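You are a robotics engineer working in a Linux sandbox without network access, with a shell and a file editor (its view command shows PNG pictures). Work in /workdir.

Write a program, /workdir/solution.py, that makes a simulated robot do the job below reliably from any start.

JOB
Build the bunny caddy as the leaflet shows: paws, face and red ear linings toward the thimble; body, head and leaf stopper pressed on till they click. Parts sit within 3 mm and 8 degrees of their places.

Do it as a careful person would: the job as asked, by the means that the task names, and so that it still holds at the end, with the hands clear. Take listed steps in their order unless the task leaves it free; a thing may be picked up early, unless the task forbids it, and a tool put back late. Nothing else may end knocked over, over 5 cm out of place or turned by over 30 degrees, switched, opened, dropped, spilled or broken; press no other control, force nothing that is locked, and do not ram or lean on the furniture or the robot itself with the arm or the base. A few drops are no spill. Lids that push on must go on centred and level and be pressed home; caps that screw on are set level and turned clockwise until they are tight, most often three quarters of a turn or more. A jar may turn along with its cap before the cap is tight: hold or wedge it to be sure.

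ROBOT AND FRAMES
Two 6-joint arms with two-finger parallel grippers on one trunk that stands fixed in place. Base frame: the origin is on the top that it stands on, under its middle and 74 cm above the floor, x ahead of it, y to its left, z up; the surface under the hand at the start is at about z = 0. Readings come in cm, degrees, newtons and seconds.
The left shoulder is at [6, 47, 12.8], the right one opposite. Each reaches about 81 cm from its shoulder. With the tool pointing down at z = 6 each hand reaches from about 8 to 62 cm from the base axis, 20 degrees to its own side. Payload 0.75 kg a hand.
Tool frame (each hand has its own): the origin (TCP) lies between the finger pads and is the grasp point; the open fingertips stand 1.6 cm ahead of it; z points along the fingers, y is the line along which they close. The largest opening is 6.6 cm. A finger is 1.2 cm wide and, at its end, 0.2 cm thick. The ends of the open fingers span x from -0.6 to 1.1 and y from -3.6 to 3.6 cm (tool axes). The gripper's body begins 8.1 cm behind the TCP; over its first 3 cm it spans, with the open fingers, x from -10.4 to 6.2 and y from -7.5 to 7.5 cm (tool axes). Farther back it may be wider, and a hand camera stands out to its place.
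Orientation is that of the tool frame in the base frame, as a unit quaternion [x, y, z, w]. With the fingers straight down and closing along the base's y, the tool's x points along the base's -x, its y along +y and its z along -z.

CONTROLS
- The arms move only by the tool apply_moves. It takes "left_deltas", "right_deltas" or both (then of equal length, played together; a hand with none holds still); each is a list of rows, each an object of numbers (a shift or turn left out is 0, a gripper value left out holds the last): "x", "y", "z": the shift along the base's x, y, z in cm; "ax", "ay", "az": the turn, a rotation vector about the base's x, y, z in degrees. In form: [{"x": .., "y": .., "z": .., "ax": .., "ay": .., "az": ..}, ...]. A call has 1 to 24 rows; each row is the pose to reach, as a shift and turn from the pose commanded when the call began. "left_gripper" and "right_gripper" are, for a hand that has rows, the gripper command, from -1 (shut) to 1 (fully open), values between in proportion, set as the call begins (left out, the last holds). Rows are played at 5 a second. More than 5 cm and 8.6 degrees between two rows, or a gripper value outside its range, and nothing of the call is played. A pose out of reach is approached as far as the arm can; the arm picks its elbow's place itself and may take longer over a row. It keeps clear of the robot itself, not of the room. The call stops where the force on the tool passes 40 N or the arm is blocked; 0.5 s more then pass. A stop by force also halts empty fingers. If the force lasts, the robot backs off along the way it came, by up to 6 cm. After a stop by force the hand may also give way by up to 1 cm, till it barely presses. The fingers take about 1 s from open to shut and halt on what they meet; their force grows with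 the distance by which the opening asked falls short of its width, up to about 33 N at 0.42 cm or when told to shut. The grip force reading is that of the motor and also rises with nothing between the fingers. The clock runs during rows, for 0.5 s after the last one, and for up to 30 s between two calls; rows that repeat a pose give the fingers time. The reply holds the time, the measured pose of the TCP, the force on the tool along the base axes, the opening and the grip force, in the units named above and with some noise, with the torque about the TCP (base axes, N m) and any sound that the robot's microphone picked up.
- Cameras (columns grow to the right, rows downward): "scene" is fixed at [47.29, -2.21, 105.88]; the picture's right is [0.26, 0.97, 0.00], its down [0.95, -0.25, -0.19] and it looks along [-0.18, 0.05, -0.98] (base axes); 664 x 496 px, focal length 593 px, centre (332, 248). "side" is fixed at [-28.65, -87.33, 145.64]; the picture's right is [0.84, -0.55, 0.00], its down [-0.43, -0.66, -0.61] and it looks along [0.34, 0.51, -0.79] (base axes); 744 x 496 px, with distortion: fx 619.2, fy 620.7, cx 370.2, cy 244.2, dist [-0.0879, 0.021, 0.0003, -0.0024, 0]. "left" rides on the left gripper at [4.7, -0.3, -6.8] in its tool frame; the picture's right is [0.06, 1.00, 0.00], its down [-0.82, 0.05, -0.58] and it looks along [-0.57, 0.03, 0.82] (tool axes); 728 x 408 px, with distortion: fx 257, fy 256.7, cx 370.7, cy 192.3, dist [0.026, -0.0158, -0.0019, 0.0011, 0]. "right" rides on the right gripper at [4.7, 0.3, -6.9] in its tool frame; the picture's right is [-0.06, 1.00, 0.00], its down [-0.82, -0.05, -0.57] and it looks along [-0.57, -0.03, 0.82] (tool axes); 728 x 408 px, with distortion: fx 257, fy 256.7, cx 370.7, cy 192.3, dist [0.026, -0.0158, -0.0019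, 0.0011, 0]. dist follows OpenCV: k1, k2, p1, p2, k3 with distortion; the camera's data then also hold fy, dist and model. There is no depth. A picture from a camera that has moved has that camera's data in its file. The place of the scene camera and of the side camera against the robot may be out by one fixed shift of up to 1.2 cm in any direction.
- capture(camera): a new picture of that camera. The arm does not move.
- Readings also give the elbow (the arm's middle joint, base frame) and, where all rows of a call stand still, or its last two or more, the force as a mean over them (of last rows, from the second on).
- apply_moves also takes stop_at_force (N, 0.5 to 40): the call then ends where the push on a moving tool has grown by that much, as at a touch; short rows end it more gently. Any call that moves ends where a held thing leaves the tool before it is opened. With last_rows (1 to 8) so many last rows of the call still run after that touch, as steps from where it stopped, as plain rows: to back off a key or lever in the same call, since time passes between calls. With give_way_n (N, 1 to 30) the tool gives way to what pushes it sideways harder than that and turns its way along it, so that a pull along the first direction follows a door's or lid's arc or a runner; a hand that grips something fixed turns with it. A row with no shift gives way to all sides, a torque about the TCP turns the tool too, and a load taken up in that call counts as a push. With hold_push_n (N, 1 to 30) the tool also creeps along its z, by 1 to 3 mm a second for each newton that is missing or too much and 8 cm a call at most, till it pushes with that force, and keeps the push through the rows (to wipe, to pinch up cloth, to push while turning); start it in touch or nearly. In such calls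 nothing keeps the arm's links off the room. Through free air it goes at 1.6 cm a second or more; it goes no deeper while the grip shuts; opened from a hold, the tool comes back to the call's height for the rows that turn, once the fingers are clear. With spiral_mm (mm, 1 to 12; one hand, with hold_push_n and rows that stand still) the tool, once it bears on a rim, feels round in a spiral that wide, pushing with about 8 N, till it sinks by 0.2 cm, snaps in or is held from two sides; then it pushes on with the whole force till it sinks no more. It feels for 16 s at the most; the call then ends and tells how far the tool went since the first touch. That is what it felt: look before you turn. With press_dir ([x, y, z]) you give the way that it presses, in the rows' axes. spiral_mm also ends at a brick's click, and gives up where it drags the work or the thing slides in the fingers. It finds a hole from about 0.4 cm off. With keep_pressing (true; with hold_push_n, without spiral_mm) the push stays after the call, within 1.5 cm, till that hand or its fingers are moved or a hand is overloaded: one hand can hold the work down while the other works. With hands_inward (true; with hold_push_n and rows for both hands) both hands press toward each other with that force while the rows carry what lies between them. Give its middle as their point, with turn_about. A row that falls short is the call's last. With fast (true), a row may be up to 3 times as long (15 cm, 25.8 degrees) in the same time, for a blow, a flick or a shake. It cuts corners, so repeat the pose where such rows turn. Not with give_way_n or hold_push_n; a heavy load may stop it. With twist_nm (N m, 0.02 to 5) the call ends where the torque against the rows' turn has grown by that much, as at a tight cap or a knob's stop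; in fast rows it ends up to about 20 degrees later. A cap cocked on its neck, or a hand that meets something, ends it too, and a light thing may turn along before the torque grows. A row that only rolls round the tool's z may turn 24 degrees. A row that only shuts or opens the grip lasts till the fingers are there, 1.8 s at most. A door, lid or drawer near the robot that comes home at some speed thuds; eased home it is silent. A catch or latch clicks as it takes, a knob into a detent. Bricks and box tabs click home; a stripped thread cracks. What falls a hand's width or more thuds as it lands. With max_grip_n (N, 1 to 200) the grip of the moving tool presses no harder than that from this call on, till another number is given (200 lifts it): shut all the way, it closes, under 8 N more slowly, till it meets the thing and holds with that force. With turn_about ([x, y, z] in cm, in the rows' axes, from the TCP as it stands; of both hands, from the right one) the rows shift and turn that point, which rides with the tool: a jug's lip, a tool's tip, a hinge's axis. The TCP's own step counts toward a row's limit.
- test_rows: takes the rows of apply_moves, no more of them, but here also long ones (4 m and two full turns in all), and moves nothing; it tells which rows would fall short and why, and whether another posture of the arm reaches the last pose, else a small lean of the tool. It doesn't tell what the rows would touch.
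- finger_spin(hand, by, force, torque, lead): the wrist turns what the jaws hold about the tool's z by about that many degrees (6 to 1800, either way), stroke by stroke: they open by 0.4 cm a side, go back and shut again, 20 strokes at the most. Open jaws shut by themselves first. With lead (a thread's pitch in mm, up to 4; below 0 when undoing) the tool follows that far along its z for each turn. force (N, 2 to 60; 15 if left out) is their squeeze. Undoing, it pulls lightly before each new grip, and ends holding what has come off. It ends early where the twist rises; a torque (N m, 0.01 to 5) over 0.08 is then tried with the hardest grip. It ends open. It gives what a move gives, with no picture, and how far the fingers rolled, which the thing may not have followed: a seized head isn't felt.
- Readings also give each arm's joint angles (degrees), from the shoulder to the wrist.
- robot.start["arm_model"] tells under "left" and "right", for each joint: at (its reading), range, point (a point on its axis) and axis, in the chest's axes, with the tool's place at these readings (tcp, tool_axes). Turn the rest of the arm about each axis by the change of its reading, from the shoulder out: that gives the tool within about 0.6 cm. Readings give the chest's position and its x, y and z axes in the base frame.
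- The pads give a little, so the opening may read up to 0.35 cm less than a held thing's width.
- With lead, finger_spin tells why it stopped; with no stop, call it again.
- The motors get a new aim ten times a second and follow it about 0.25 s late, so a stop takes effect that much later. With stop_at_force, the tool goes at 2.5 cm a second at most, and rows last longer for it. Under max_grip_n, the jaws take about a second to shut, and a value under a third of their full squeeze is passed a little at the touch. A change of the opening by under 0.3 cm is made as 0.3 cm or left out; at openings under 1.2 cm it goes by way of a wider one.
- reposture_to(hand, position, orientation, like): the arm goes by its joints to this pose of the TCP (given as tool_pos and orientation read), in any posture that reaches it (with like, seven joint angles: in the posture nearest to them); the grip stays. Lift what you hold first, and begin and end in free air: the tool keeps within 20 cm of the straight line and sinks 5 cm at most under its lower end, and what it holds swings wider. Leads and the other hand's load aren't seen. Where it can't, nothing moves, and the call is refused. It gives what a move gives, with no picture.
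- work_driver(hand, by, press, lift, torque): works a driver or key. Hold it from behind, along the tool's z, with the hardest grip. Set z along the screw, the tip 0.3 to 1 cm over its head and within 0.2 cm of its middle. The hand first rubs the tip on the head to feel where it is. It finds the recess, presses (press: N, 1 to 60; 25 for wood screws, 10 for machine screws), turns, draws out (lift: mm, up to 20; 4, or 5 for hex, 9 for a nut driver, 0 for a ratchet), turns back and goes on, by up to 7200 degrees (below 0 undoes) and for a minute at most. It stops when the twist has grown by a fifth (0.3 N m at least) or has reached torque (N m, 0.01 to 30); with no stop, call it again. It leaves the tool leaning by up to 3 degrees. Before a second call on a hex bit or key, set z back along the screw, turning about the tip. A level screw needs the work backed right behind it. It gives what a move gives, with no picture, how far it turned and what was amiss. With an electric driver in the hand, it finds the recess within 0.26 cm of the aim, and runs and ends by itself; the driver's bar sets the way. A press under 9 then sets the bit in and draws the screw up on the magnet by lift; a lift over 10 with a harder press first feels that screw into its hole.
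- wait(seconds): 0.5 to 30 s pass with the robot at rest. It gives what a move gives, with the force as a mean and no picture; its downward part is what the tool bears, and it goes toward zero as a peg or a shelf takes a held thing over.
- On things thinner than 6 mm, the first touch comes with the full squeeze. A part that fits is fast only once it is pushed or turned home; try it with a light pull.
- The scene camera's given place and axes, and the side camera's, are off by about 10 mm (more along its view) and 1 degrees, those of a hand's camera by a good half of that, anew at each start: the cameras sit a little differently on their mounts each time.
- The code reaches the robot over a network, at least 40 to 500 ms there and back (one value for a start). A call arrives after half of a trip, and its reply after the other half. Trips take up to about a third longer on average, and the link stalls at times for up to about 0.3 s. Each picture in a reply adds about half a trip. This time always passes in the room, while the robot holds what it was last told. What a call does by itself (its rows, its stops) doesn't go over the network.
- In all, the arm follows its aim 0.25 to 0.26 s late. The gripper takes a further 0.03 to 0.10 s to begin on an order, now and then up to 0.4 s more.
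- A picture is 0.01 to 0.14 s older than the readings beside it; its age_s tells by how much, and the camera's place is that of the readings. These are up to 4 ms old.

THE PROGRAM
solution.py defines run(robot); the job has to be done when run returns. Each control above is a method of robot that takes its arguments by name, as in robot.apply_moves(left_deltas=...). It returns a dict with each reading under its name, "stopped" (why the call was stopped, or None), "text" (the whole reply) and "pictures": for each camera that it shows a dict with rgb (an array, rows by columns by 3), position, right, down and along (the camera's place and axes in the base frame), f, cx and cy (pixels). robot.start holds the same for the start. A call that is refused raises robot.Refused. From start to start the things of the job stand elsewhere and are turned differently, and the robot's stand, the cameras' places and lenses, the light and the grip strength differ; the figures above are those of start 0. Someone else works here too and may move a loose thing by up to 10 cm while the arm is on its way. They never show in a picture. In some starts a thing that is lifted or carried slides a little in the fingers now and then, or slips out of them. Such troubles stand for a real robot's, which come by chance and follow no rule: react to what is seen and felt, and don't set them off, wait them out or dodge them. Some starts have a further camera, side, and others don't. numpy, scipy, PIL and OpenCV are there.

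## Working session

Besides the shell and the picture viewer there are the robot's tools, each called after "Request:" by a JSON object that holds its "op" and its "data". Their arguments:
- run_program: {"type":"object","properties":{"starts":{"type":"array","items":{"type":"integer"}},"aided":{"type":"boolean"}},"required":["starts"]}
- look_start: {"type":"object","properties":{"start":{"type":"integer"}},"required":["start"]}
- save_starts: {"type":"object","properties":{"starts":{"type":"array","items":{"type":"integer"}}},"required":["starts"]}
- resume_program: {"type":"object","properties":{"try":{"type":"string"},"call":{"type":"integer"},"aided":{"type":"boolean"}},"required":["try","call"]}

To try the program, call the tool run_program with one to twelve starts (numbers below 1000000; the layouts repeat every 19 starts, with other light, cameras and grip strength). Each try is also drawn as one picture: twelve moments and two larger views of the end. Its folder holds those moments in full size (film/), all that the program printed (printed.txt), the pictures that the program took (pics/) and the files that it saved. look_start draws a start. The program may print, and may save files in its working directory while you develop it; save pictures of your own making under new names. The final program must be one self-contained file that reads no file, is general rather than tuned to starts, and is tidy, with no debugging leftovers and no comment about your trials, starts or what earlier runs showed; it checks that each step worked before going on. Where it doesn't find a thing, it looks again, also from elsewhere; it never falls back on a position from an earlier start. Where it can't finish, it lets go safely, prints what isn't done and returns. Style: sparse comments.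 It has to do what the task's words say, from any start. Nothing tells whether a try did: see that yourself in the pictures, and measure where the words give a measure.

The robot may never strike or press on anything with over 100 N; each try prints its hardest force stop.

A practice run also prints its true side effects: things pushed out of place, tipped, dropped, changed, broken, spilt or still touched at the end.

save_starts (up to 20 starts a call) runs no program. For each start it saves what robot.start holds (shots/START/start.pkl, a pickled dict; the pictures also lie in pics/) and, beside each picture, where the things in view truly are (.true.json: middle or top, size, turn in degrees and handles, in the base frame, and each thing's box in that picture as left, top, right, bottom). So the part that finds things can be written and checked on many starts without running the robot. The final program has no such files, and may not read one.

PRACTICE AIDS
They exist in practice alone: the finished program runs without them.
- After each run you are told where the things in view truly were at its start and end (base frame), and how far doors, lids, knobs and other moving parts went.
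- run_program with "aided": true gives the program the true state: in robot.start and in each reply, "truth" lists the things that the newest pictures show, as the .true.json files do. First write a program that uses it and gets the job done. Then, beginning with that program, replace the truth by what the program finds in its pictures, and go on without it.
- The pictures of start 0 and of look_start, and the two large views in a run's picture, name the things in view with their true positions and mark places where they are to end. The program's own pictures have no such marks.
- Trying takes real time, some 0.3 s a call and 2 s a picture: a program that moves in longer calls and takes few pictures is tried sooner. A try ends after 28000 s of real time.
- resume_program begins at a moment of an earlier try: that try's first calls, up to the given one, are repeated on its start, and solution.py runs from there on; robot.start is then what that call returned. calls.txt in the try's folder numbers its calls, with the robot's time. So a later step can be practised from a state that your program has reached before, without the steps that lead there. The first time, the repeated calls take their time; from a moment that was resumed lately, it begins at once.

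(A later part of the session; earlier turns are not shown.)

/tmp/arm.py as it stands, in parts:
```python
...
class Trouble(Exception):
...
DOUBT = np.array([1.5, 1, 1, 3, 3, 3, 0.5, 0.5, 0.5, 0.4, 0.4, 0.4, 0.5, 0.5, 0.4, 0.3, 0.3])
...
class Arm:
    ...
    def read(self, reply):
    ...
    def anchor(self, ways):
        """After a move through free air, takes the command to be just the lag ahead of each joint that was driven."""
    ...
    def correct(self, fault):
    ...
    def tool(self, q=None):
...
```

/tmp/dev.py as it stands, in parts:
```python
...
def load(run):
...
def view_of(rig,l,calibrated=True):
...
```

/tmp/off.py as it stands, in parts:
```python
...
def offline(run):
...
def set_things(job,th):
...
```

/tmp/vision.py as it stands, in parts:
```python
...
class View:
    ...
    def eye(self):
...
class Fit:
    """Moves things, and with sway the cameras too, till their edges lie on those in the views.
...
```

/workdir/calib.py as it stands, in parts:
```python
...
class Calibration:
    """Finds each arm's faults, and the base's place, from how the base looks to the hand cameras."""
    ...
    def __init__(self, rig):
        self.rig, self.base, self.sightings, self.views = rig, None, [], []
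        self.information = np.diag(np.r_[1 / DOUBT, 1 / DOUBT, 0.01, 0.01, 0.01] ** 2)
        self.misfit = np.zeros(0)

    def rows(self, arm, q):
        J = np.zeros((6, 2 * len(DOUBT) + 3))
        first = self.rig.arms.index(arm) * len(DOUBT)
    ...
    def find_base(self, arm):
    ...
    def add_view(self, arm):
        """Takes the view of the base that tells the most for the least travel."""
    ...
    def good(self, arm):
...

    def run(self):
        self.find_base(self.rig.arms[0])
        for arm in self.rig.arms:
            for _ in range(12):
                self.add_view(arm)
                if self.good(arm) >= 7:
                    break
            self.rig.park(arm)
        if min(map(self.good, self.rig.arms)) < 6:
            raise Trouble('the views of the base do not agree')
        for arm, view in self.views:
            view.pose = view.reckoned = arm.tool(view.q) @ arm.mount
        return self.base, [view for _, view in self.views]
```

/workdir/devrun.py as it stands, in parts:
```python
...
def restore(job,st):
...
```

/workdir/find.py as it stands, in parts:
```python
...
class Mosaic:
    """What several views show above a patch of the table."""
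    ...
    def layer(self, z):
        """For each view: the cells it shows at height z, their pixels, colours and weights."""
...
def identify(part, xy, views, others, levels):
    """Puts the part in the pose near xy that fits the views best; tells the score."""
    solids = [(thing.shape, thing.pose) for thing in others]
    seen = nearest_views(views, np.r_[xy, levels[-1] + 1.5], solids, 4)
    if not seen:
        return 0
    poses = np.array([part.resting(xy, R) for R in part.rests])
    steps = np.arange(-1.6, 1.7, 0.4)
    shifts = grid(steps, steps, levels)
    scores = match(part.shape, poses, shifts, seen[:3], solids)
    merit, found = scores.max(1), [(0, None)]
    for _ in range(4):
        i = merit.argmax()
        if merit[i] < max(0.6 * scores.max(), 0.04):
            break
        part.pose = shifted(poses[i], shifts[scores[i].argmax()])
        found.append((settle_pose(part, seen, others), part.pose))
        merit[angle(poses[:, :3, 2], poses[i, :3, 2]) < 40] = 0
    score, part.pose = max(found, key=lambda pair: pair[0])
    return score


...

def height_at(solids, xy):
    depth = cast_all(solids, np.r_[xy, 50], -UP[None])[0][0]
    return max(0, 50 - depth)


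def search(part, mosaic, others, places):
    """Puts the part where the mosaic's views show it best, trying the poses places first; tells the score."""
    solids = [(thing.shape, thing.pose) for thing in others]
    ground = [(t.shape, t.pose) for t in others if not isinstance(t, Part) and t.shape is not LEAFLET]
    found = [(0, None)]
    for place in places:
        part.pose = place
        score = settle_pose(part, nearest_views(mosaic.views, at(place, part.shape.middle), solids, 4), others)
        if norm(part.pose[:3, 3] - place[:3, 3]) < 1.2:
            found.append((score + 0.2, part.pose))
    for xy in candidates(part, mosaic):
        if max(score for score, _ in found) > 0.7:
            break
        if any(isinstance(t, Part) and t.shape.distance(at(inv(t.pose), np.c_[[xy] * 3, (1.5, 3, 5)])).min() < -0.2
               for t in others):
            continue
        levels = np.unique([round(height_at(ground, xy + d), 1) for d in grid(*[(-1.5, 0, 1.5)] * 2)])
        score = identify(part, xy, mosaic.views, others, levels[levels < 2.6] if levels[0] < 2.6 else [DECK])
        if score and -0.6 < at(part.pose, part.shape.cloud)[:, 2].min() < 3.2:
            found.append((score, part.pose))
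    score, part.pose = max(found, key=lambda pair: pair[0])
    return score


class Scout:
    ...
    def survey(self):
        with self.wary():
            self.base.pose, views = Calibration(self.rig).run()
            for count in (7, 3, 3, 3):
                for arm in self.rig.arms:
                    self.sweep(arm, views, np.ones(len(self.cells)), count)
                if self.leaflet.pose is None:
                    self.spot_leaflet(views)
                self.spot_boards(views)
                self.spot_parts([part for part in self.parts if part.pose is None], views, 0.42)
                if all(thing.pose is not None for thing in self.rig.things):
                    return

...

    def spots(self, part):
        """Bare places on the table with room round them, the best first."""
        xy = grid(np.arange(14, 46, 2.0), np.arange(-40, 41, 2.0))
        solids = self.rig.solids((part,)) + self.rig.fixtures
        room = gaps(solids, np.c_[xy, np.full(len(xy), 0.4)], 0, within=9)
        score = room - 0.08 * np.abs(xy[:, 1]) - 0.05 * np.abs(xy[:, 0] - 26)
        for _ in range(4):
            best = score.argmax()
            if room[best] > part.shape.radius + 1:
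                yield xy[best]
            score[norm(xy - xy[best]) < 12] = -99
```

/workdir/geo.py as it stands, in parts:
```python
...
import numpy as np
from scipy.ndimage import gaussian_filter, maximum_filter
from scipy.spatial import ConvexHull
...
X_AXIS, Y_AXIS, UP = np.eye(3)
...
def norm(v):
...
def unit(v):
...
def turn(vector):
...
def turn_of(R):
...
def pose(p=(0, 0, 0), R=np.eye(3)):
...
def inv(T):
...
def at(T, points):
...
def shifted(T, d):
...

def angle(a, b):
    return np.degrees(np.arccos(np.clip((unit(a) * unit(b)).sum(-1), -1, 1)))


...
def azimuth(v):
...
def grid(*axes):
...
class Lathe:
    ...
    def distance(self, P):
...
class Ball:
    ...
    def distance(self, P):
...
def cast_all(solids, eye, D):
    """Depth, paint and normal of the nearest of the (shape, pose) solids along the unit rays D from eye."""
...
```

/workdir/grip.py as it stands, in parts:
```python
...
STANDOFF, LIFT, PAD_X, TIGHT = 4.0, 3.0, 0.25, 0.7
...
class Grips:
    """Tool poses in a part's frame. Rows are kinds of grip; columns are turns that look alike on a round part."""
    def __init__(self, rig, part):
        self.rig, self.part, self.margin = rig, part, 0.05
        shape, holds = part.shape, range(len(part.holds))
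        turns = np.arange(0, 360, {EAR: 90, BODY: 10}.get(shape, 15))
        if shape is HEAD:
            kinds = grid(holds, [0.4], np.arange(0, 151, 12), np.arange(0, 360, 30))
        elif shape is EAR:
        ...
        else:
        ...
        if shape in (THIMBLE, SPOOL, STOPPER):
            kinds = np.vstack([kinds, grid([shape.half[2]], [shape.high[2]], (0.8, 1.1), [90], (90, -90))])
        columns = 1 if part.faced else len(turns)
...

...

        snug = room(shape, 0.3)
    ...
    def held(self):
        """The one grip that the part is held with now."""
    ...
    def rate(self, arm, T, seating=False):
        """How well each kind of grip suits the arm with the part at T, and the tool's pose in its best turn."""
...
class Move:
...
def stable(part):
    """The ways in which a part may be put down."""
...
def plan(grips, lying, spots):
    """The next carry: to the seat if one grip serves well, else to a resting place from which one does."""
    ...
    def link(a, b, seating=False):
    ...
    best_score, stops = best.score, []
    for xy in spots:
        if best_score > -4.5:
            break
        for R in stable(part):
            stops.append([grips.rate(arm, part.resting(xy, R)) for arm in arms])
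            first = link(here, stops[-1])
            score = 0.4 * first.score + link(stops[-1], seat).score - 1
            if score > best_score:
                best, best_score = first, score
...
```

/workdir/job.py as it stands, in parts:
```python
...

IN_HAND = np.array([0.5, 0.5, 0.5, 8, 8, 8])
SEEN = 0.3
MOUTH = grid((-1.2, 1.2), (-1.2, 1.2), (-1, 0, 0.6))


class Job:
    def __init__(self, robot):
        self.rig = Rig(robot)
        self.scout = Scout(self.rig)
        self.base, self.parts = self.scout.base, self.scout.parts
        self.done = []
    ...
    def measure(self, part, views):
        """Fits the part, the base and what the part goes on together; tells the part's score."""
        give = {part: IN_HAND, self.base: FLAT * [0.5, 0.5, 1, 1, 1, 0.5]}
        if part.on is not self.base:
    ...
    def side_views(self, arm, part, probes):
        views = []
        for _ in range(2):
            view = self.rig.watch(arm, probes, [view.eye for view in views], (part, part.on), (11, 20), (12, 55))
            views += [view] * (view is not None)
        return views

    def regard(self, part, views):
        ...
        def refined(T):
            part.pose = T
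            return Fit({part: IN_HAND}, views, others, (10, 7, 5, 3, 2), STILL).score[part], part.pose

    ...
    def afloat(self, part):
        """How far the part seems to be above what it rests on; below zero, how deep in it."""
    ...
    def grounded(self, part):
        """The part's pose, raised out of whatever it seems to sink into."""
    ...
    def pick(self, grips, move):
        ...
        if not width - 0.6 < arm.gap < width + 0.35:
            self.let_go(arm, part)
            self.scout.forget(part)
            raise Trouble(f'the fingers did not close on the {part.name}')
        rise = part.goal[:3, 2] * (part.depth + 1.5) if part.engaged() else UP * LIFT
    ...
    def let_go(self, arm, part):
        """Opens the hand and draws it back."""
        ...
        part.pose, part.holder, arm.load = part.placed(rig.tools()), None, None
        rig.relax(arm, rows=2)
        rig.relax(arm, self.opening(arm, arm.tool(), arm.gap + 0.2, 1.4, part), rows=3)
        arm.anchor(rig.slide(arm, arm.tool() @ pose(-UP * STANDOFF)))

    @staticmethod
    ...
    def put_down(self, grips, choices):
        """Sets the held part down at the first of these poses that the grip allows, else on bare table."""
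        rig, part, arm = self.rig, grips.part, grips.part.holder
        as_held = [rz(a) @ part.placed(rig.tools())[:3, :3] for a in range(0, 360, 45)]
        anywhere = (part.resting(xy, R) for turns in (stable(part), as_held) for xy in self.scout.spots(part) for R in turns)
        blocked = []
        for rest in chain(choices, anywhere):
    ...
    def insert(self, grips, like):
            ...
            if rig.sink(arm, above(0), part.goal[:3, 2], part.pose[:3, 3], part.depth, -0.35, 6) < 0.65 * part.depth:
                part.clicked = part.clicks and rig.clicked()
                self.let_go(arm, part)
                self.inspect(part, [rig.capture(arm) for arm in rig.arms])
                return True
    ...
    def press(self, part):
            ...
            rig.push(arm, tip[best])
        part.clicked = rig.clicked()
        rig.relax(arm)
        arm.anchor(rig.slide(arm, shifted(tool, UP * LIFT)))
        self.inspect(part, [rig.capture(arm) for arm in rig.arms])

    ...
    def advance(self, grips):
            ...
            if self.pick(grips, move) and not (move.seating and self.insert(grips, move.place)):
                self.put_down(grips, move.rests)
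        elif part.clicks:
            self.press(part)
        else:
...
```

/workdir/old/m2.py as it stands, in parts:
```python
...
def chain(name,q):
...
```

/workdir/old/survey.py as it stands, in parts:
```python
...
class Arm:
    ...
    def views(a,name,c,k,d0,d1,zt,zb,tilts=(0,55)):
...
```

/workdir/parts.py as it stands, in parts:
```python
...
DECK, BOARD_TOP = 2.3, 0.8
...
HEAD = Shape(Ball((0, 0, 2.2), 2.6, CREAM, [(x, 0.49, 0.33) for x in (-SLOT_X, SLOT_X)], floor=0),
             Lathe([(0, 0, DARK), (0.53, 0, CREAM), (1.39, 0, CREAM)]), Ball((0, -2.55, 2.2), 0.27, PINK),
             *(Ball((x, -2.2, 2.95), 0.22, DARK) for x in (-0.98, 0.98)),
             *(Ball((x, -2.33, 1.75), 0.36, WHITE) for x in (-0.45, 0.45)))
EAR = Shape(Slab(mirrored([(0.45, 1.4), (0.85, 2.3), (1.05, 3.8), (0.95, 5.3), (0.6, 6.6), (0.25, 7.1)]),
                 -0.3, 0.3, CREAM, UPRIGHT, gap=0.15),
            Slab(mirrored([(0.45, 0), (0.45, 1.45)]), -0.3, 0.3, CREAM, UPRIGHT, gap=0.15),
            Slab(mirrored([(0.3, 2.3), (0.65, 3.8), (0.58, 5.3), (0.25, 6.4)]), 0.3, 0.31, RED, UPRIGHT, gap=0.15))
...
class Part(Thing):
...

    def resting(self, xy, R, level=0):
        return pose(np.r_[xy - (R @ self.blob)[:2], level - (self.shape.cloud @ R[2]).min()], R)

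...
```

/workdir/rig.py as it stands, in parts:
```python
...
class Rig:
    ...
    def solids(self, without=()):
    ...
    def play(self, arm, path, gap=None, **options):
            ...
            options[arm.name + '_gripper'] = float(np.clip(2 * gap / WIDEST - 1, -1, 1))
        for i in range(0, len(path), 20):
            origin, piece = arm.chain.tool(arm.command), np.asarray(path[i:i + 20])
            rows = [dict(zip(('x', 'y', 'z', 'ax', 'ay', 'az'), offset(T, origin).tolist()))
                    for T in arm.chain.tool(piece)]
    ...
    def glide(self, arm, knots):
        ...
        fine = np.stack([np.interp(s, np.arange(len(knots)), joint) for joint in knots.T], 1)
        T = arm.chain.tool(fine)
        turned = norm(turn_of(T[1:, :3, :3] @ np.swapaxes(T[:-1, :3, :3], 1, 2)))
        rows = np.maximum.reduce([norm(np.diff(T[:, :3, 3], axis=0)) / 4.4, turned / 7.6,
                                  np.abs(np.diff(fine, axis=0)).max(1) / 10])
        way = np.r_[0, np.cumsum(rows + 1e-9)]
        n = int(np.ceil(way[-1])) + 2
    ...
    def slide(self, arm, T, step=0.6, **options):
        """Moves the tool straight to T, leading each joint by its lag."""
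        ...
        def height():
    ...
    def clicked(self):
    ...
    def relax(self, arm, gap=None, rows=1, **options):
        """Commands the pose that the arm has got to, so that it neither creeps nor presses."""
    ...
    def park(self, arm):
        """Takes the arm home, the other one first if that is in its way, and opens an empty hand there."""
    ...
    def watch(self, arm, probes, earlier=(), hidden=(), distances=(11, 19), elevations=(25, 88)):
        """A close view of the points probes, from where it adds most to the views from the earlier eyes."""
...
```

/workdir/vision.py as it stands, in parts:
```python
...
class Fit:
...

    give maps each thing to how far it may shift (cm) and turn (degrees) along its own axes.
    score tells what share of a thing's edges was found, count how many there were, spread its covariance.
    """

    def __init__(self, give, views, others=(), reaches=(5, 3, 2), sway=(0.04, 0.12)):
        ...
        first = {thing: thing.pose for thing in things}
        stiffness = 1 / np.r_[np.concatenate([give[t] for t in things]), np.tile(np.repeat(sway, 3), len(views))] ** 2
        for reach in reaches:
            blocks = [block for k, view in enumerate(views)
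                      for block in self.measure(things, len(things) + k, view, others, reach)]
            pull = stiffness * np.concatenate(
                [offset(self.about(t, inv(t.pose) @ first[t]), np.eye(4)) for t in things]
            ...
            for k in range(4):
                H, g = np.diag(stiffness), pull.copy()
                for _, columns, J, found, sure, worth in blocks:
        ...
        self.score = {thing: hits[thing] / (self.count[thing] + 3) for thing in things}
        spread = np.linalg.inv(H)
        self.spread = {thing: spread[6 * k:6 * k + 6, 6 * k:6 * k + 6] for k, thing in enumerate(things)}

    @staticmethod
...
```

```bash
cd /workdir && mkdir -p bak/w6 && cp geo.py kin.py parts.py vision.py arm.py rig.py calib.py find.py grip.py job.py main.py devrun.py bak/w6/ && python3 - <<'E'
import re
def sub(f,a,b,c=1):
    s=open(f).read(); assert s.count(a)>=1,(f,a); assert c!=1 or s.count(a)==1,(f,a,s.count(a)); open(f,'w').write(s.replace(a,b))
# 1 subdivide
sub('rig.py','''        for i in range(0, len(path), 20):
            origin, piece = arm.chain.tool(arm.command), np.asarray(path[i:i + 20])
''','''        path = np.array([arm.command, *path])
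        counts = 1 + strides(arm.chain.tool(path), 4.7, 8.1).astype(int)
        path = np.vstack([np.linspace(a, b, n + 1)[1:] for a, b, n in zip(path, path[1:], counts)])
        for i in range(0, len(path), 20):
            origin, piece = arm.chain.tool(arm.command), path[i:i + 20]
''')
sub('rig.py','''        T = arm.chain.tool(fine)
        turned = norm(turn_of(T[1:, :3, :3] @ np.swapaxes(T[:-1, :3, :3], 1, 2)))
        rows = np.maximum.reduce([norm(np.diff(T[:, :3, 3], axis=0)) / 4.4, turned / 7.6,
                                  np.abs(np.diff(fine, axis=0)).max(1) / 10])
''','''        rows = np.maximum(strides(arm.chain.tool(fine), 4.4, 7.6), np.abs(np.diff(fine, axis=0)).max(1) / 10)
''')
sub('geo.py','''def angle(a, b):''','''def strides(T, shift, degrees):
    """The lengths of the steps between the poses T, in units of that shift or turn."""
    turned = norm(turn_of(T[1:, :3, :3] @ np.swapaxes(T[:-1, :3, :3], 1, 2)))
    return np.maximum(norm(np.diff(T[:, :3, 3], axis=0)) / shift, turned / degrees)


def angle(a, b):''')
sub('job.py','''                part.clicked = part.clicks and rig.clicked()
                self.let_go(arm, part)
''','''                self.let_go(arm, part)
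                part.clicked = part.clicks and rig.clicked()
''')
sub('job.py','''        part.clicked = rig.clicked()
        rig.relax(arm)
        arm.anchor(rig.slide(arm, shifted(tool, UP * LIFT)))
''','''        rig.relax(arm, rows=2)
        arm.anchor(rig.slide(arm, shifted(tool, UP * LIFT)))
        part.clicked = rig.clicked()
''')
# 2 full prior
sub('geo.py','from scipy.ndimage import gaussian_filter, maximum_filter','from scipy.linalg import block_diag\nfrom scipy.ndimage import distance_transform_edt, gaussian_filter, maximum_filter')
sub('vision.py','''    give maps each thing to how far it may shift (cm) and turn (degrees) along its own axes.
    score tells what share of a thing's edges was found, count how many there were, spread its covariance.
''','''    give maps each thing to how far it may shift (cm) and turn (degrees) along its own axes, or along the
    tool's while it is held. score tells what share of a thing's edges was found, count how many there were.
''')
sub('vision.py','''        stiffness = 1 / np.r_[np.concatenate([give[t] for t in things]), np.tile(np.repeat(sway, 3), len(views))] ** 2
''','''        axes = [np.kron(np.eye(2), t.pose[:3, :3].T if t.holder else np.eye(3)) / give[t] for t in things]
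        stiffness = block_diag(*(A @ A.T for A in axes), *[np.diag(np.repeat(sway, 3) ** -2.0)] * len(views))
''')
sub('vision.py','pull = stiffness * np.concatenate(','pull = stiffness @ np.concatenate(')
sub('vision.py','H, g = np.diag(stiffness), pull.copy()','H, g = stiffness.copy(), pull.copy()')
sub('vision.py','''        spread = np.linalg.inv(H)
        self.spread = {thing: spread[6 * k:6 * k + 6, 6 * k:6 * k + 6] for k, thing in enumerate(things)}
''','')
sub('job.py','''IN_HAND = np.array([0.5, 0.5, 0.5, 8, 8, 8])
SEEN = 0.3
MOUTH = grid((-1.2, 1.2), (-1.2, 1.2), (-1, 0, 0.6))
''','''SEEN = 0.3
MOUTH = grid((-1.2, 1.2), (-1.2, 1.2), (-1, 0, 0.6))


def play_of(part):
    """How far the part may be from its known pose; the pads leave it little play across their faces."""
    tilt = {EAR: 1, HEAD: 5}.get(part.shape, 2.5)
    return np.array([0.4, 0.06, 0.4, tilt, 8, tilt] if part.holder else [0.5, 0.5, 0.5, 8, 8, 8])
''')
sub('job.py','{part: IN_HAND, self.base','{part: play_of(part), self.base')
sub('job.py','Fit({part: IN_HAND}, views','Fit({part: play_of(part)}, views')
# 5
sub('job.py','''        for _ in range(2):
            view = self.rig.watch(arm, probes, [view.eye for view in views], (part, part.on), (11, 20), (12, 55))
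            views += [view] * (view is not None)
        return views
''','''        for spans in (((11, 20), (12, 55)), ((11, 28), (8, 80))):
            while len(views) < 2:
                view = self.rig.watch(arm, probes, [view.eye for view in views], (part, part.on), *spans)
                if view is None:
                    break
                views.append(view)
        return views
''')
# 4
sub('calib.py','''        self.misfit = np.zeros(0)
''','''        self.misfit = np.zeros(0)
        for arm in rig.arms:
            arm.correct(np.zeros(len(DOUBT)))
''')
s=open('calib.py').read()
s=s[:s.index('    def run(self):')]+'''    def run(self):
        """Tells whether the views agree; the arms take turns, so that it shows if the base is moved meanwhile."""
        left, right = self.rig.arms
        self.find_base(left)
        for arm, enough in ((left, 5), (right, 7), (left, 7)):
            for _ in range(enough - self.good(arm) + 3):
                if self.good(arm) < enough:
                    self.add_view(arm)
            self.rig.park(arm)
            if self.good(arm) < enough:
                return False
        for arm, view in self.views:
            view.pose = view.reckoned = arm.tool(view.q) @ arm.mount
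        return self.good(right) >= 6


def calibrate(rig):
    """Calibrates the arms; tells the base's pose and the views of it."""
    for _ in range(5):
        calibration = Calibration(rig)
        if calibration.run():
            return calibration.base, [view for _, view in calibration.views]
    raise Trouble('the views of the base do not agree')
'''
open('calib.py','w').write(s)
sub('find.py','Calibration(self.rig).run()','calibrate(self.rig)')
E
grep -n "spread\|IN_HAND" *.py | grep -v "^t\|^solution\|^m\|^d" | head; cat off.py t19.py t20.py t4.py; ls runs
```

```text
calib.py:94:        spread = np.linalg.inv(self.information)
calib.py:95:        gain = np.array([np.linalg.slogdet(np.eye(6) + J @ spread @ J.T)[1] for J in (self.rows(arm, a) for a in q)])
geo.py:335:        """A few points spread over it."""
vision.py:6:# Log red/green and blue/green of each paint, and their spread in strength and in hue.
from dev import *
from devrun import *
import find
TN={'body':'bunny body','collar':'bunny collar','head':'bunny head','thimble':'thimble','spool':'wooden spool','pincushion':'pincushion','carrot':'carrot needle tube','leaf stopper':'leaf stopper','left ear':'wooden ear','right ear':'wooden ear','base':'caddy base'}
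def offline(run):
    d=pickle.load(open(f'runs/{run}/log.pkl','rb')); job=Job(type('F',(),{'start':d['start'],'Refused':KeyError}))
    for k,l in enumerate(d['log']):
        if 'rgb' not in l['pic']: l['pic']['rgb']=np.load(f'runs/{run}/p{k}.npy',mmap_mode='r')
    for a,f,g in zip(job.rig.arms,d['fault'],d['gains']): a.correct(f); a.gains=g
    return job,d
def set_things(job,th):
    for a in job.rig.arms: a.load=None
    for t in job.rig.things:
        t.pose,h=th[t.name]; t.holder=h and job.rig.arms[h=='right']
        if h: t.holder.load=t
from off import *
import find
old=find.search
def spy(part,*a):
    t0=time.time(); r=old(part,*a); out.append((part,r,time.time()-t0)); return r
find.search=spy
for run in sys.argv[1:]:
    job,d=offline(run); rig=job.rig; sc=job.scout; out=[]
    L=[l for l in d['log'] if l['tag']==''][1:]; views=[view_of(rig,dict(l)) for l in L]
    sc.base.pose=pickle.load(open(f'runs/{run}/ck.pkl','rb'))['ck']['survey']['things']['base'][0]
    tr={}
    for l in L:
        for t in l['truth']: tr.setdefault(t['name'],{})[tuple(t.get('centre',()))]=t
    sc.spot_leaflet(views); sc.spot_boards(views); sc.spot_parts(sc.parts,views)
    s=''
    for p,r,t in out:
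        s+=f' {p.name[:7]} {r:.2f}'
        if p.pose is not None:
            c=at(p.pose,p.shape.middle); T=min(tr[TN[p.name]].values(),key=lambda t:norm(t['centre']-c))
            if norm(c-T['centre'])>1.6 or abs(angle(p.pose[:3,2],UP)-T['tilt'])>15: s+=f'(WRONG {c} {angle(p.pose[:3,2],UP):.0f} {T["centre"]} {T["tilt"]})'
    print(run,len(views),[x.pose is not None for x in (sc.leaflet,*sc.boards)].count(False),s,f'{sum(t for _,_,t in out):.0f}s')
# best false score: search again with the true part counted among the others
from off import *
import find
for run in sys.argv[1:]:
    job,d=offline(run); rig=job.rig; sc=job.scout
    L=[l for l in d['log'] if l['tag']==''][1:]; views=[view_of(rig,dict(l)) for l in L]
    sc.base.pose=pickle.load(open(f'runs/{run}/ck.pkl','rb'))['ck']['survey']['things']['base'][0]
    sc.spot_leaflet(views); sc.spot_boards(views)
    mo=Mosaic(views,[(sc.leaflet.shape,sc.leaflet.pose)])
    for p in sorted(sc.parts,key=lambda part:(part.shape in (HEAD, THIMBLE))+2*(part.shape is EAR)): search(p,mo,sc.others(p),sc.usual_places(p))
    s=''
    for p in sc.parts:
        if p.name=='left ear': continue
        g=copy(p); r=search(g,mo,sc.others(),[]); s+=f' {p.name[:7]} {r:.2f}'+(f'{at(g.pose,g.shape.middle).round()}' if r>.25 else '')
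    print(run,s,flush=True)
# plans for every part from the survey checkpoint of runs
from off import *
for run in sys.argv[1:]:
    job,d=offline(run); restore(job,pickle.load(open(f'runs/{run}/ck.pkl','rb'))['ck']['survey']); sc=job.scout; s=''
    for a in job.rig.arms: a.q=a.home
    for p in job.parts:
        if p.pose is not None:
            t0=time.time(); g=Grips(job.rig,p); m=plan(g,job.grounded(p),sc.spots(p))
            s+=f' | {p.name[:7]} '+('NONE' if m is None else f'{m.arm.name[0]}{"" if m.seating else " REST"} {m.score:.1f} {angle(m.pick[:3,2],-UP):.0f}/{angle(m.place[:3,2],-UP):.0f}')+(f' {time.time()-t0:.0f}s' if time.time()-t0>3 else '')
        p.pose=p.goal
    print(run[4:],s,flush=True)
002_start0
003_start17
004_start0
005_start2
005_start9
006_start9
007_start17
007_start3
008_start0
008_start1
008_start2
009_start1
009_start2
010_start1
011_start1
012_start1
013_start1
014_start1
015_start1
016_start1
017_start0
017_start2
017_start3
017_start4
017_start5
017_start6
018_start10
018_start11
018_start12
018_start13
018_start14
018_start15
018_start7
018_start8
018_start9
```

```bash
cd /workdir && cat > ed.py <<'E'
def sub(f,a,b):
    s=open(f).read(); assert s.count(a)==1,(f,a,s.count(a)); open(f,'w').write(s.replace(a,b))
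def cut(f,a,z,b):
    "replace from a up to (not incl.) z; z None = end"
    s=open(f).read(); i=s.index(a); j=len(s) if z is None else s.index(z,i+1); open(f,'w').write(s[:i]+b+s[j:])
E
python3 - <<'E'
from ed import *
cut('find.py','def height_at','def search','''def heights(solids, xy):
    eye = np.array([30, 0, 5000])
    rays = unit(np.c_[xy, np.zeros(len(xy))] - eye)
    return np.maximum(eye[2] + cast_all(solids, eye, rays)[0] * rays[:, 2], 0)


''')
sub('find.py','np.unique([round(height_at(ground, xy + d), 1) for d in grid(*[(-1.5, 0, 1.5)] * 2)])','np.unique(heights(ground, xy + grid(*[(-1.5, 0, 1.5)] * 2)).round(1))')
cut('find.py','    def spots(self',None,'''    def spots(self, part):
        """Bare places on the table or a board with room round them, the best first."""
        xs, ys = np.arange(6, 54, 0.5), np.arange(-46, 46, 0.5)
        xy = grid(xs, ys)
        top = heights(self.rig.solids((part,)) + self.rig.fixtures, xy).reshape(len(xs), -1)

        def within(mask):
            return distance_transform_edt(np.pad(mask, 1), 0.5)[1:-1, 1:-1].ravel()

        level = np.maximum(within(top < 0.1), within(np.abs(top - BOARD_TOP) < 0.1))
        score = np.minimum(within(top < 1), 9) - 0.08 * np.abs(xy[:, 1]) - 0.08 * np.abs(xy[:, 0] - 27)
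        score[level < part.shape.half.max() + 1] = -99
        for _ in range(6):
            best = score.argmax()
            if score[best] > -99:
                yield np.r_[xy[best], top.flat[best]]
            score[norm(xy - xy[best]) < 12] = -99
''')
sub('parts.py','''    def resting(self, xy, R, level=0):
        return pose(np.r_[xy - (R @ self.blob)[:2], level - (self.shape.cloud @ R[2]).min()], R)''','''    def resting(self, spot, R):
        return pose(spot - np.r_[(R @ self.blob)[:2], (self.shape.cloud @ R[2]).min()], R)''')
sub('find.py','part.resting(xy, R) for R in part.rests','part.resting(np.r_[xy, 0], R) for R in part.rests')
sub('job.py','''        anywhere = (part.resting(xy, R) for turns in (stable(part), as_held) for xy in self.scout.spots(part) for R in turns)
''','''        spots = list(self.scout.spots(part))
        anywhere = (part.resting(spot, R) for turns in (stable(part), as_held) for spot in spots for R in turns)
''')
sub('job.py','else on bare table.','else on any bare place.')
sub('grip.py','''    for xy in spots:
        if best_score > -4.5:''','''    for spot in spots:
        if best_score > -4.5:''')
sub('grip.py','part.resting(xy, R)','part.resting(spot, R)')
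sub('grip.py','link(stops[-1], seat).score - 1\n','link(stops[-1], seat).score - 1 - grips.detours\n')
sub('grip.py','self.rig, self.part, self.margin = rig, part, 0.05','self.rig, self.part, self.margin, self.detours = rig, part, 0.05, 0')
sub('job.py','''                self.put_down(grips, move.rests)
''','''                self.put_down(grips, move.rests)
                grips.detours += not move.seating
''')
E
export OMP_NUM_THREADS=1; (python3 t4.py 017_start0 017_start2 017_start3 017_start4 017_start5 017_start6 018_start7 > o1.txt 2>&1 &) ; time python3 t4.py 018_start8 018_start9 018_start10 018_start11 018_start12 018_start14 018_start15; cat o1.txt
```

```text
start8  | body l REST -0.6 12/11 32s | collar l -1.8 0/0 | head l -0.3 0/0 | right e l -0.4 12/3 | left ea l -0.4 8/7 | thimble r -1.2 23/23 | spool r -0.5 15/15 | pincush r -3.6 45/45 | carrot r REST -1.3 6/5 | leaf st r -3.1 17/68
start9  | body l -2.8 63/45 | collar l -1.9 0/0 | right e l -0.4 20/5 | left ea l -0.4 8/7 | thimble l -1.1 15/15 | spool r -2.2 38/52 | pincush r -2.4 30/30 | carrot r -0.3 0/0 | leaf st r -2.4 37/45
start10  | body l REST -2.0 24/28 33s | collar l -1.9 0/0 | head l -0.3 0/0 | right e l -0.6 32/17 | left ea l -0.4 8/7 | thimble r -1.1 15/15 | spool r -0.4 0/15 | pincush r -1.9 22/23 | carrot l -0.4 7/8 | leaf st r -3.4 29/60
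start11  | body l REST -3.3 49/52 8s | collar l -2.0 0/0 | head l -0.3 0/0 | right e l -0.5 24/9 | left ea l -0.4 8/7 | thimble r REST -2.2 45/40 6s | spool r -0.5 15/15 | pincush l -2.4 30/30 | carrot r -0.3 0/0 | leaf st r -3.1 16/67
start12  | body r REST -5.5 62/52 27s | collar l -2.7 22/23 | head l -0.8 24/24 | right e l -1.7 56/41 | left ea l -0.6 12/27 | thimble r -1.1 15/15 | spool r -0.5 15/15 | pincush r -1.4 15/15 | carrot r -0.3 0/0 | leaf st r -2.9 38/52
start14  | body r -4.0 54/52 | collar l -2.0 7/8 | head l -0.4 12/12 | right e l -0.9 40/25 | left ea l -0.4 4/11 | thimble r -1.1 15/15 | spool r -0.5 15/15 | pincush r -1.5 15/15 | carrot r -0.4 8/8 | leaf st r -2.6 6/68
start15  | body l REST -3.3 40/52 8s | collar l -1.8 0/0 | head l -0.3 0/0 | right e l -0.5 24/9 | left ea l -0.4 8/7 | thimble r -4.4 30/68 | spool r -0.5 15/15 | pincush l -3.0 38/38 | carrot r -0.4 8/8 | leaf st r -2.4 39/38
start0  | body l REST -3.4 49/52 6s | collar l -2.4 7/8 | right e l -1.2 40/25 | left ea l -0.4 0/15 | thimble r -1.1 15/15 | spool r -2.9 22/68 | pincush r -1.4 15/15 | carrot r -3.7 26/60 | leaf st r -2.8 23/60
start2  | body l -4.2 47/38 | collar l -2.1 7/8 | head l -0.4 12/12 | right e l -0.9 36/21 | left ea l -0.4 4/11 | thimble r -1.3 22/23 | spool r -0.5 15/15 | pincush r -2.3 30/30 | carrot r -0.3 0/0 | leaf st NONE 5s
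start3  | body l -3.1 55/52 | collar l -0.7 0/0 | head l -0.4 12/12 | right e r -0.5 4/19 | left ea r -1.8 44/29 | thimble r -1.1 15/15 | spool r -1.6 45/45 | pincush r -2.2 30/30 | carrot r -0.4 8/7
start4  | body r REST -4.7 58/45 9s | collar l -2.0 0/0 | head l -0.3 0/0 | right e l -0.7 32/17 | left ea l -0.4 8/7 | thimble r -1.1 15/15 | spool r -0.5 15/15 | pincush l -1.4 15/15 | carrot r -0.3 0/0 | leaf st r -2.6 32/52
start5  | body l REST -3.7 51/52 10s | collar l -1.8 0/0 | head l -0.4 12/12 | right e l -0.8 36/21 | left ea l -0.4 8/7 | thimble r -1.2 23/23 | spool r -0.8 1/15 | pincush r -1.6 9/23 | carrot r -0.4 7/8 | leaf st r -4.2 33/83
start6  | body l REST -3.6 49/52 10s | collar l -1.6 0/0 | head l -0.4 12/12 | right e l -0.8 36/21 | left ea l -0.4 8/7 | thimble l -1.1 22/22 | spool r -0.5 15/15 | pincush l -1.4 15/15 | carrot r -0.3 0/0 | leaf st r -2.6 33/52
start7  | body l REST -3.0 49/52 9s | collar l -2.0 7/7 | right e l -0.9 40/25 | left ea l -0.4 4/11 | thimble r -2.8 39/52 | spool r -0.5 15/15 | pincush r -1.9 23/22 | carrot r -0.3 0/0 | leaf st r -2.8 43/45
real	2m39.881s
user	2m36.601s
sys	0m1.831s
```

```bash
cd /workdir && cat > t22.py <<'E'
from off import *
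run=sys.argv[1]
job,d=offline(run); restore(job,pickle.load(open(f'runs/{run}/ck.pkl','rb'))['ck']['survey']); sc=job.scout
for a in job.rig.arms: a.q=a.home
p=job.parts[-1]
for o in job.parts[:-1]: o.pose=o.goal
B=sc.boards[1].pose
print(B[:3,3],azimuth(B[:3,0]),at(p.pose,p.shape.middle),p.pose[:3,2]); T=inv(B)@p.pose; print('in board',at(T,[[0,0,0],[0,0,3.43]]),job.afloat(p))
print('gap to rack',sc.boards[1].shape.pieces[2].distance(at(T,p.shape.skin)).min())
g=Grips(job.rig,p)
for m in (0.05,-0.05,-0.15,-0.25):
    g.margin=m
    for a in job.rig.arms:
        s,t=g.rate(a,job.grounded(p)); k=s.argmax(); print(m,a.name,np.isfinite(s).sum(),s[k],g.height[k],g.width[k],g.cost[k],angle(t[k][:3,2],-UP))
E
python3 t22.py 017_start2; grep -A12 "\[carrot\]" runs/017_start2/dev.txt | cut -c1-200; cat show.py at.py full.py dev.py
```

```text
[ 33.83 -26.47  -0.  ] -89.60176984965058 [ 42.15 -34.93   1.61] [0.97 0.25 0.06]
in board [[8.93 6.6  1.51]
 [8.09 9.92 1.72]] 0.03335771424100431
gap to rack 0.37687214267726965
0.05 left 0 -inf 2.1 1.5 0.16000000000000003 86.47674866349895
0.05 right 2 -2.498425891781289 1.715 3.43 1.44 3.5232513365010463
-0.05 left 0 -inf 2.1 1.5 0.16000000000000003 86.47674866349895
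-0.05 right 2 -2.498425891781289 1.715 3.43 1.44 3.5232513365010463
-0.15 left 0 -inf 2.1 1.5 0.16000000000000003 86.47674866349895
-0.15 right 13 -2.498425891781289 1.715 3.43 1.44 3.5232513365010463
-0.25 left 0 -inf 2.1 1.5 0.16000000000000003 86.47674866349895
-0.25 right 50 -2.498425891781289 1.715 3.43 1.44 3.5232513365010463
# show.py run first last [radius] : overlay final (or next-picture) beliefs on pictures
from off import *
job,d=offline(sys.argv[1]); L=d['log']; a,b=int(sys.argv[2]),int(sys.argv[3]); name=sys.argv[4]; r=float(sys.argv[5]); size=int(sys.argv[6]) if len(sys.argv)>6 else 450
L=L[a:b or None]; nxt=d['log'][b]['things'] if b and b<len(d['log']) else d['things']; ims=[]
for l in L:
    v=view_of(job.rig,l); set_things(job,nxt if len(sys.argv)<=7 else l['things']); p=[t for t in job.rig.things if t.name==name][0]
    so=[(t.shape,t.placed(v.tools)) for t in job.rig.things if t.pose is not None]
    ims.append(crop(v,so,at(p.placed(v.tools),p.shape.middle*.6),r,size))
mosaic(ims,min(len(ims),1800//size),'view/a.png')
# at.py run first last x y z radius size : raw crops round a point
from off import *
job,d=offline(sys.argv[1]); c=np.array(list(map(float,sys.argv[4:7]))); ims=[]; size=int(sys.argv[8])
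for k in range(int(sys.argv[2]),min(int(sys.argv[3]),len(d['log']))):
    v=view_of(job.rig,d['log'][k])
    if v.shows(c[None])[0]:
        im=np.ascontiguousarray(crop(v,[],c,float(sys.argv[7]),size)); cv2.putText(im,f'p{k} {norm(v.eye-c):.0f}',(3,12),0,.45,(255,255,0)); ims.append(im)
n=1800//size; mosaic(ims[:2*n],min(n,len(ims)),'view/a.png')
# full.py run k1 k2 ... : whole pictures with overlay
from off import *
job,d=offline(sys.argv[1]); ims=[]
for k in map(int,sys.argv[2:]):
    l=d['log'][k]; v=view_of(job.rig,l); set_things(job,l['things'])
    im=np.array(l['pic']['rgb']).copy()
    so=[(t.shape,t.placed(v.tools)) for t in job.rig.things if t.pose is not None]
    for i,(s,T) in enumerate(so):
        for u in Edges(v,s,T,so[:i]+so[i+1:]).pixels: cv2.circle(im,tuple(int(round(x)) for x in u),0,(255,255,0),-1)
    b=cv2.resize((v.blocked<8).astype('u1'),im.shape[1::-1],interpolation=cv2.INTER_NEAREST)
    cv2.drawContours(im,cv2.findContours(b,cv2.RETR_LIST,cv2.CHAIN_APPROX_NONE)[0],-1,(0,255,255),1)
    cv2.putText(im,f"p{k} {l['cam']}",(5,15),0,.5,(255,255,255)); ims.append(im)
mosaic(ims,2,'view/a.png')
# offline helpers
from calib import *
import pickle, json, time, glob, sys
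from mosaic import mosaic
np.set_printoptions(precision=2,suppress=True,linewidth=200)
def load(run):
    d=pickle.load(open(f'runs/{run}/log.pkl','rb'))
    rig=Rig(type('F',(),{'start':d['start']}))
    for a,f,g in zip(rig.arms,d['fault'],d['gains']): a.correct(f); a.gains=g
    return rig,d
def view_of(rig,l,calibrated=True):
    for a,q,g in zip(rig.arms,l['q'],l['gap']): a.q=q; a.gap=g
    rig.robot=type('R',(),{'capture':lambda s,camera:{'pictures':{camera:l['pic']}}})()
    v=rig.capture(rig.arms[l['cam']=='right'],calibrated); v.rgb=l['pic']['rgb']; return v
def draw(v,solids,scale=1,box=None,mask=False,rot=True):
    im=v.rgb.copy()
    if mask: im[...,2]=np.where(cv2.resize(v.blocked,im.shape[1::-1],interpolation=0)<900,160,im[...,2])
    x0,y0,x1,y1=box if box is not None else (0,0,im.shape[1],im.shape[0])
    im=np.pad(im,((900,900),(900,900),(0,0)))[y0+900:y1+900,x0+900:x1+900]
    im=cv2.resize(im,None,fx=scale,fy=scale,interpolation=cv2.INTER_CUBIC)
    for k,(sh,T) in enumerate(solids):
        for p in (Edges(v,sh,T,solids[:k]+solids[k+1:]).pixels-[x0,y0]+0.5)*scale-0.5: cv2.circle(im,tuple(int(round(a*16)) for a in p),8,(255,255,0),-1,cv2.LINE_AA,4)
    return im[::-1,::-1] if rot else im
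def crop(v,solids,c,r,size=400):
    p=np.clip(v.pixels(c),0,728).astype(int); r=int(min(400,r*257/max(1,(c-v.eye)@v.pose[:3,2])))+2
    return cv2.resize(draw(v,solids,size/2/r,(p[0]-r,p[1]-r,p[0]+r,p[1]+r)),(size,size))
def truth(d,name,k=-1):
    for l in d['log'][::k]:
        t=[t for t in l['truth'] if t['name']==name]
        if t: return t
def to_mine(d):
    t=truth(d,'caddy base')[0]; return d['base']@inv(pose([*t['centre'][:2],0],rz(t['yaw'])))
def ortho(views,T,xs,ys):
    X=at(T,grid(xs,ys,[0])); A=[]
    for v in views:
        uv=v.pixels(X).astype('f4').reshape(len(xs),len(ys),2); c=cv2.remap(v.rgb,uv,None,cv2.INTER_LINEAR).astype('f4')
        c[~(v.shows(X)&(norm(X-v.eye)<45)).reshape(len(xs),len(ys))]=np.nan; A.append(c)
    return np.nan_to_num(np.nanmedian(A,0)).astype('u1')
def refit(G,build,par,free,rounds=(6,4,3,2,2),give=(1,1,1,5,5,5),wprior=2.):
    "G: list of [views,T,others]"
    p0=np.array([par[k] for k in free]); q=p0.copy(); mk=lambda q: build({**par,**dict(zip(free,q))}); ng=len(G); N=6*ng+len(q)
    for R in rounds:
        sh=mk(q); S=[]; data=[]
        for j in range(len(q)):
            for h in(2e-4,-2e-4):
                qq=q.copy(); qq[j]+=h; s2=mk(qq)
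                if len(s2.lines(np.ones(3)*19)[0])==len(sh.lines(np.ones(3)*19)[0]): break
            S.append((s2,h))
        for g,(vs,T,oth) in enumerate(G):
            for v in vs:
                E=Edges(v,sh,T,oth)
                if len(E.points)<5: continue
                d,w=E.seek(v,R); X=E.points; e=at(inv(T),v.eye); P0=sh.lines(e)[0]
                gw=np.stack([((v.pixels(X+1e-3*a)-E.pixels)*E.normal).sum(1)/1e-3 for a in np.eye(3)],1)
                J=np.c_[gw,np.radians(np.cross(X-T[:3,3],gw)),np.array([np.nan_to_num((((s2.lines(e)[0]-P0)[E.index]@T[:3,:3].T)*gw).sum(1)/h) for s2,h in S]).reshape(-1,len(X)).T]
                data.append((J,d,w*np.minimum(1,15/E.depth),np.r_[6*g:6*g+6,6*ng:N]))
        x=np.zeros(N)
        for it in range(5):
            dg=np.r_[np.tile(1/np.array(give)**2,ng),np.full(len(q),wprior**2)]; H=np.diag(dg); b=dg*np.r_[np.zeros(6*ng),p0-q]; sc=tot=0
            for J,d,w,ii in data:
                r=d-J@x[ii]; ww=w/(1+(r/max(0.7,R/(2+it)))**2)**2; H[np.ix_(ii,ii)]+=J.T@(J*ww[:,None]); b[ii]+=J.T@(ww*d); sc+=(w*np.exp(-r*r/2)).sum(); tot+=w.sum()
            x=np.linalg.solve(H,b)
        for g in range(ng): G[g][1]=nudged(G[g][1],x[6*g:6*g+6])
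        q=q+x[6*ng:]
    sd=np.sqrt(np.diag(np.linalg.inv(H)))[6*ng:]
    print(round(sc/tot,2),', '.join(f'{k}={a:.2f}({b:.2f})' for k,a,b in zip(free,q,sd)))
    return {**par,**dict(zip(free,map(float,q)))}
```

```bash
cd /workdir && python3 - <<'E'
from ed import *
sub('grip.py','(0.8, 1.1), [90], (90, -90)','(0.8, 1.1, 1.25, 1.35), [90], (90, -90)')
E
cat >> t22.py <<'E'
g.margin=0.05
spots=list(sc.spots(p)); print(spots)
a=job.rig.arms[1]; s0,t=g.rate(a,job.grounded(p)); ks=np.flatnonzero(np.isfinite(s0)); print(ks,s0[ks])
for R in stable(p)[:4]:
    T=p.resting(spots[0],R); s,t=g.rate(a,T); print(at(T,p.shape.middle),s[ks])
m=plan(g,job.grounded(p),spots); print(m and (m.score,m.seating,m.place[:3,3]))
E
python3 t22.py 017_start2 | tail -8
```

```text
-0.25 right 54 -1.974606617970526 1.715 3.43 1.54 3.5232513365010463
[array([15.5,  0. ,  0. ]), array([ 27. , -19. ,   0.8]), array([27. , 21. ,  0.8]), array([18., 12.,  0.]), array([ 16. , -12.5,   0. ]), array([ 27. , -31. ,   0.8])]
[338 339 340 341 342 343] [-2.5  -2.5  -2.18 -2.18 -1.97 -1.97]
[15.22  0.    0.79] [ -inf  -inf  -inf -2.45 -3.69 -2.24]
[15.25 -0.14  0.79] [ -inf  -inf -2.45 -2.45 -2.24 -2.24]
[15.36 -0.25  0.79] [ -inf  -inf -2.45 -2.77 -2.24 -2.57]
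[15.5  -0.28  0.79] [ -inf  -inf -2.45 -2.77 -2.24 -2.57]
(np.float64(-4.218848869939148), False, array([ 27.42, -31.22,   2.93]))
```

```bash
cd /workdir && cat > t23.py <<'E'
from off import *
job,d=offline('018_start12'); rig=job.rig; sc=job.scout
set_things(job,d['log'][110]['things'])
print([(k,l['cam']) for k,l in enumerate(d['log'])][97:128])
views=[view_of(rig,dict(l)) for l in d['log'][101:112]]
mo=Mosaic(views,[(sc.leaflet.shape,sc.leaflet.pose)])
def bright(z):
    total,weight=np.zeros((2,len(mo.xs)*len(mo.ys)))
    for view,cells,X,F,w in mo.layer(z):
        total[cells]+=w*F[:,0]; weight[cells]+=w
    return (total/(weight+1e-6)).reshape(len(mo.xs),-1)
B=bright(0.6); im=np.clip((B-4.6)/0.9*255,0,255).astype('u1')[::-1,::-1]
cv2.imwrite('view/a.png',cv2.resize(im,None,fx=5,fy=5,interpolation=cv2.INTER_NEAREST))
E
python3 t23.py
```

```text
[(97, 'right'), (98, 'right'), (99, 'right'), (100, 'right'), (101, 'right'), (102, 'right'), (103, 'right'), (104, 'left'), (105, 'left'), (106, 'right'), (107, 'right'), (108, 'right'), (109, 'left'), (110, 'left'), (111, 'left'), (112, 'right'), (113, 'right'), (114, 'right'), (115, 'right'), (116, 'right'), (117, 'right'), (118, 'right'), (119, 'left'), (120, 'left'), (121, 'left'), (122, 'left'), (123, 'left'), (124, 'right'), (125, 'right'), (126, 'right'), (127, 'right')]
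```

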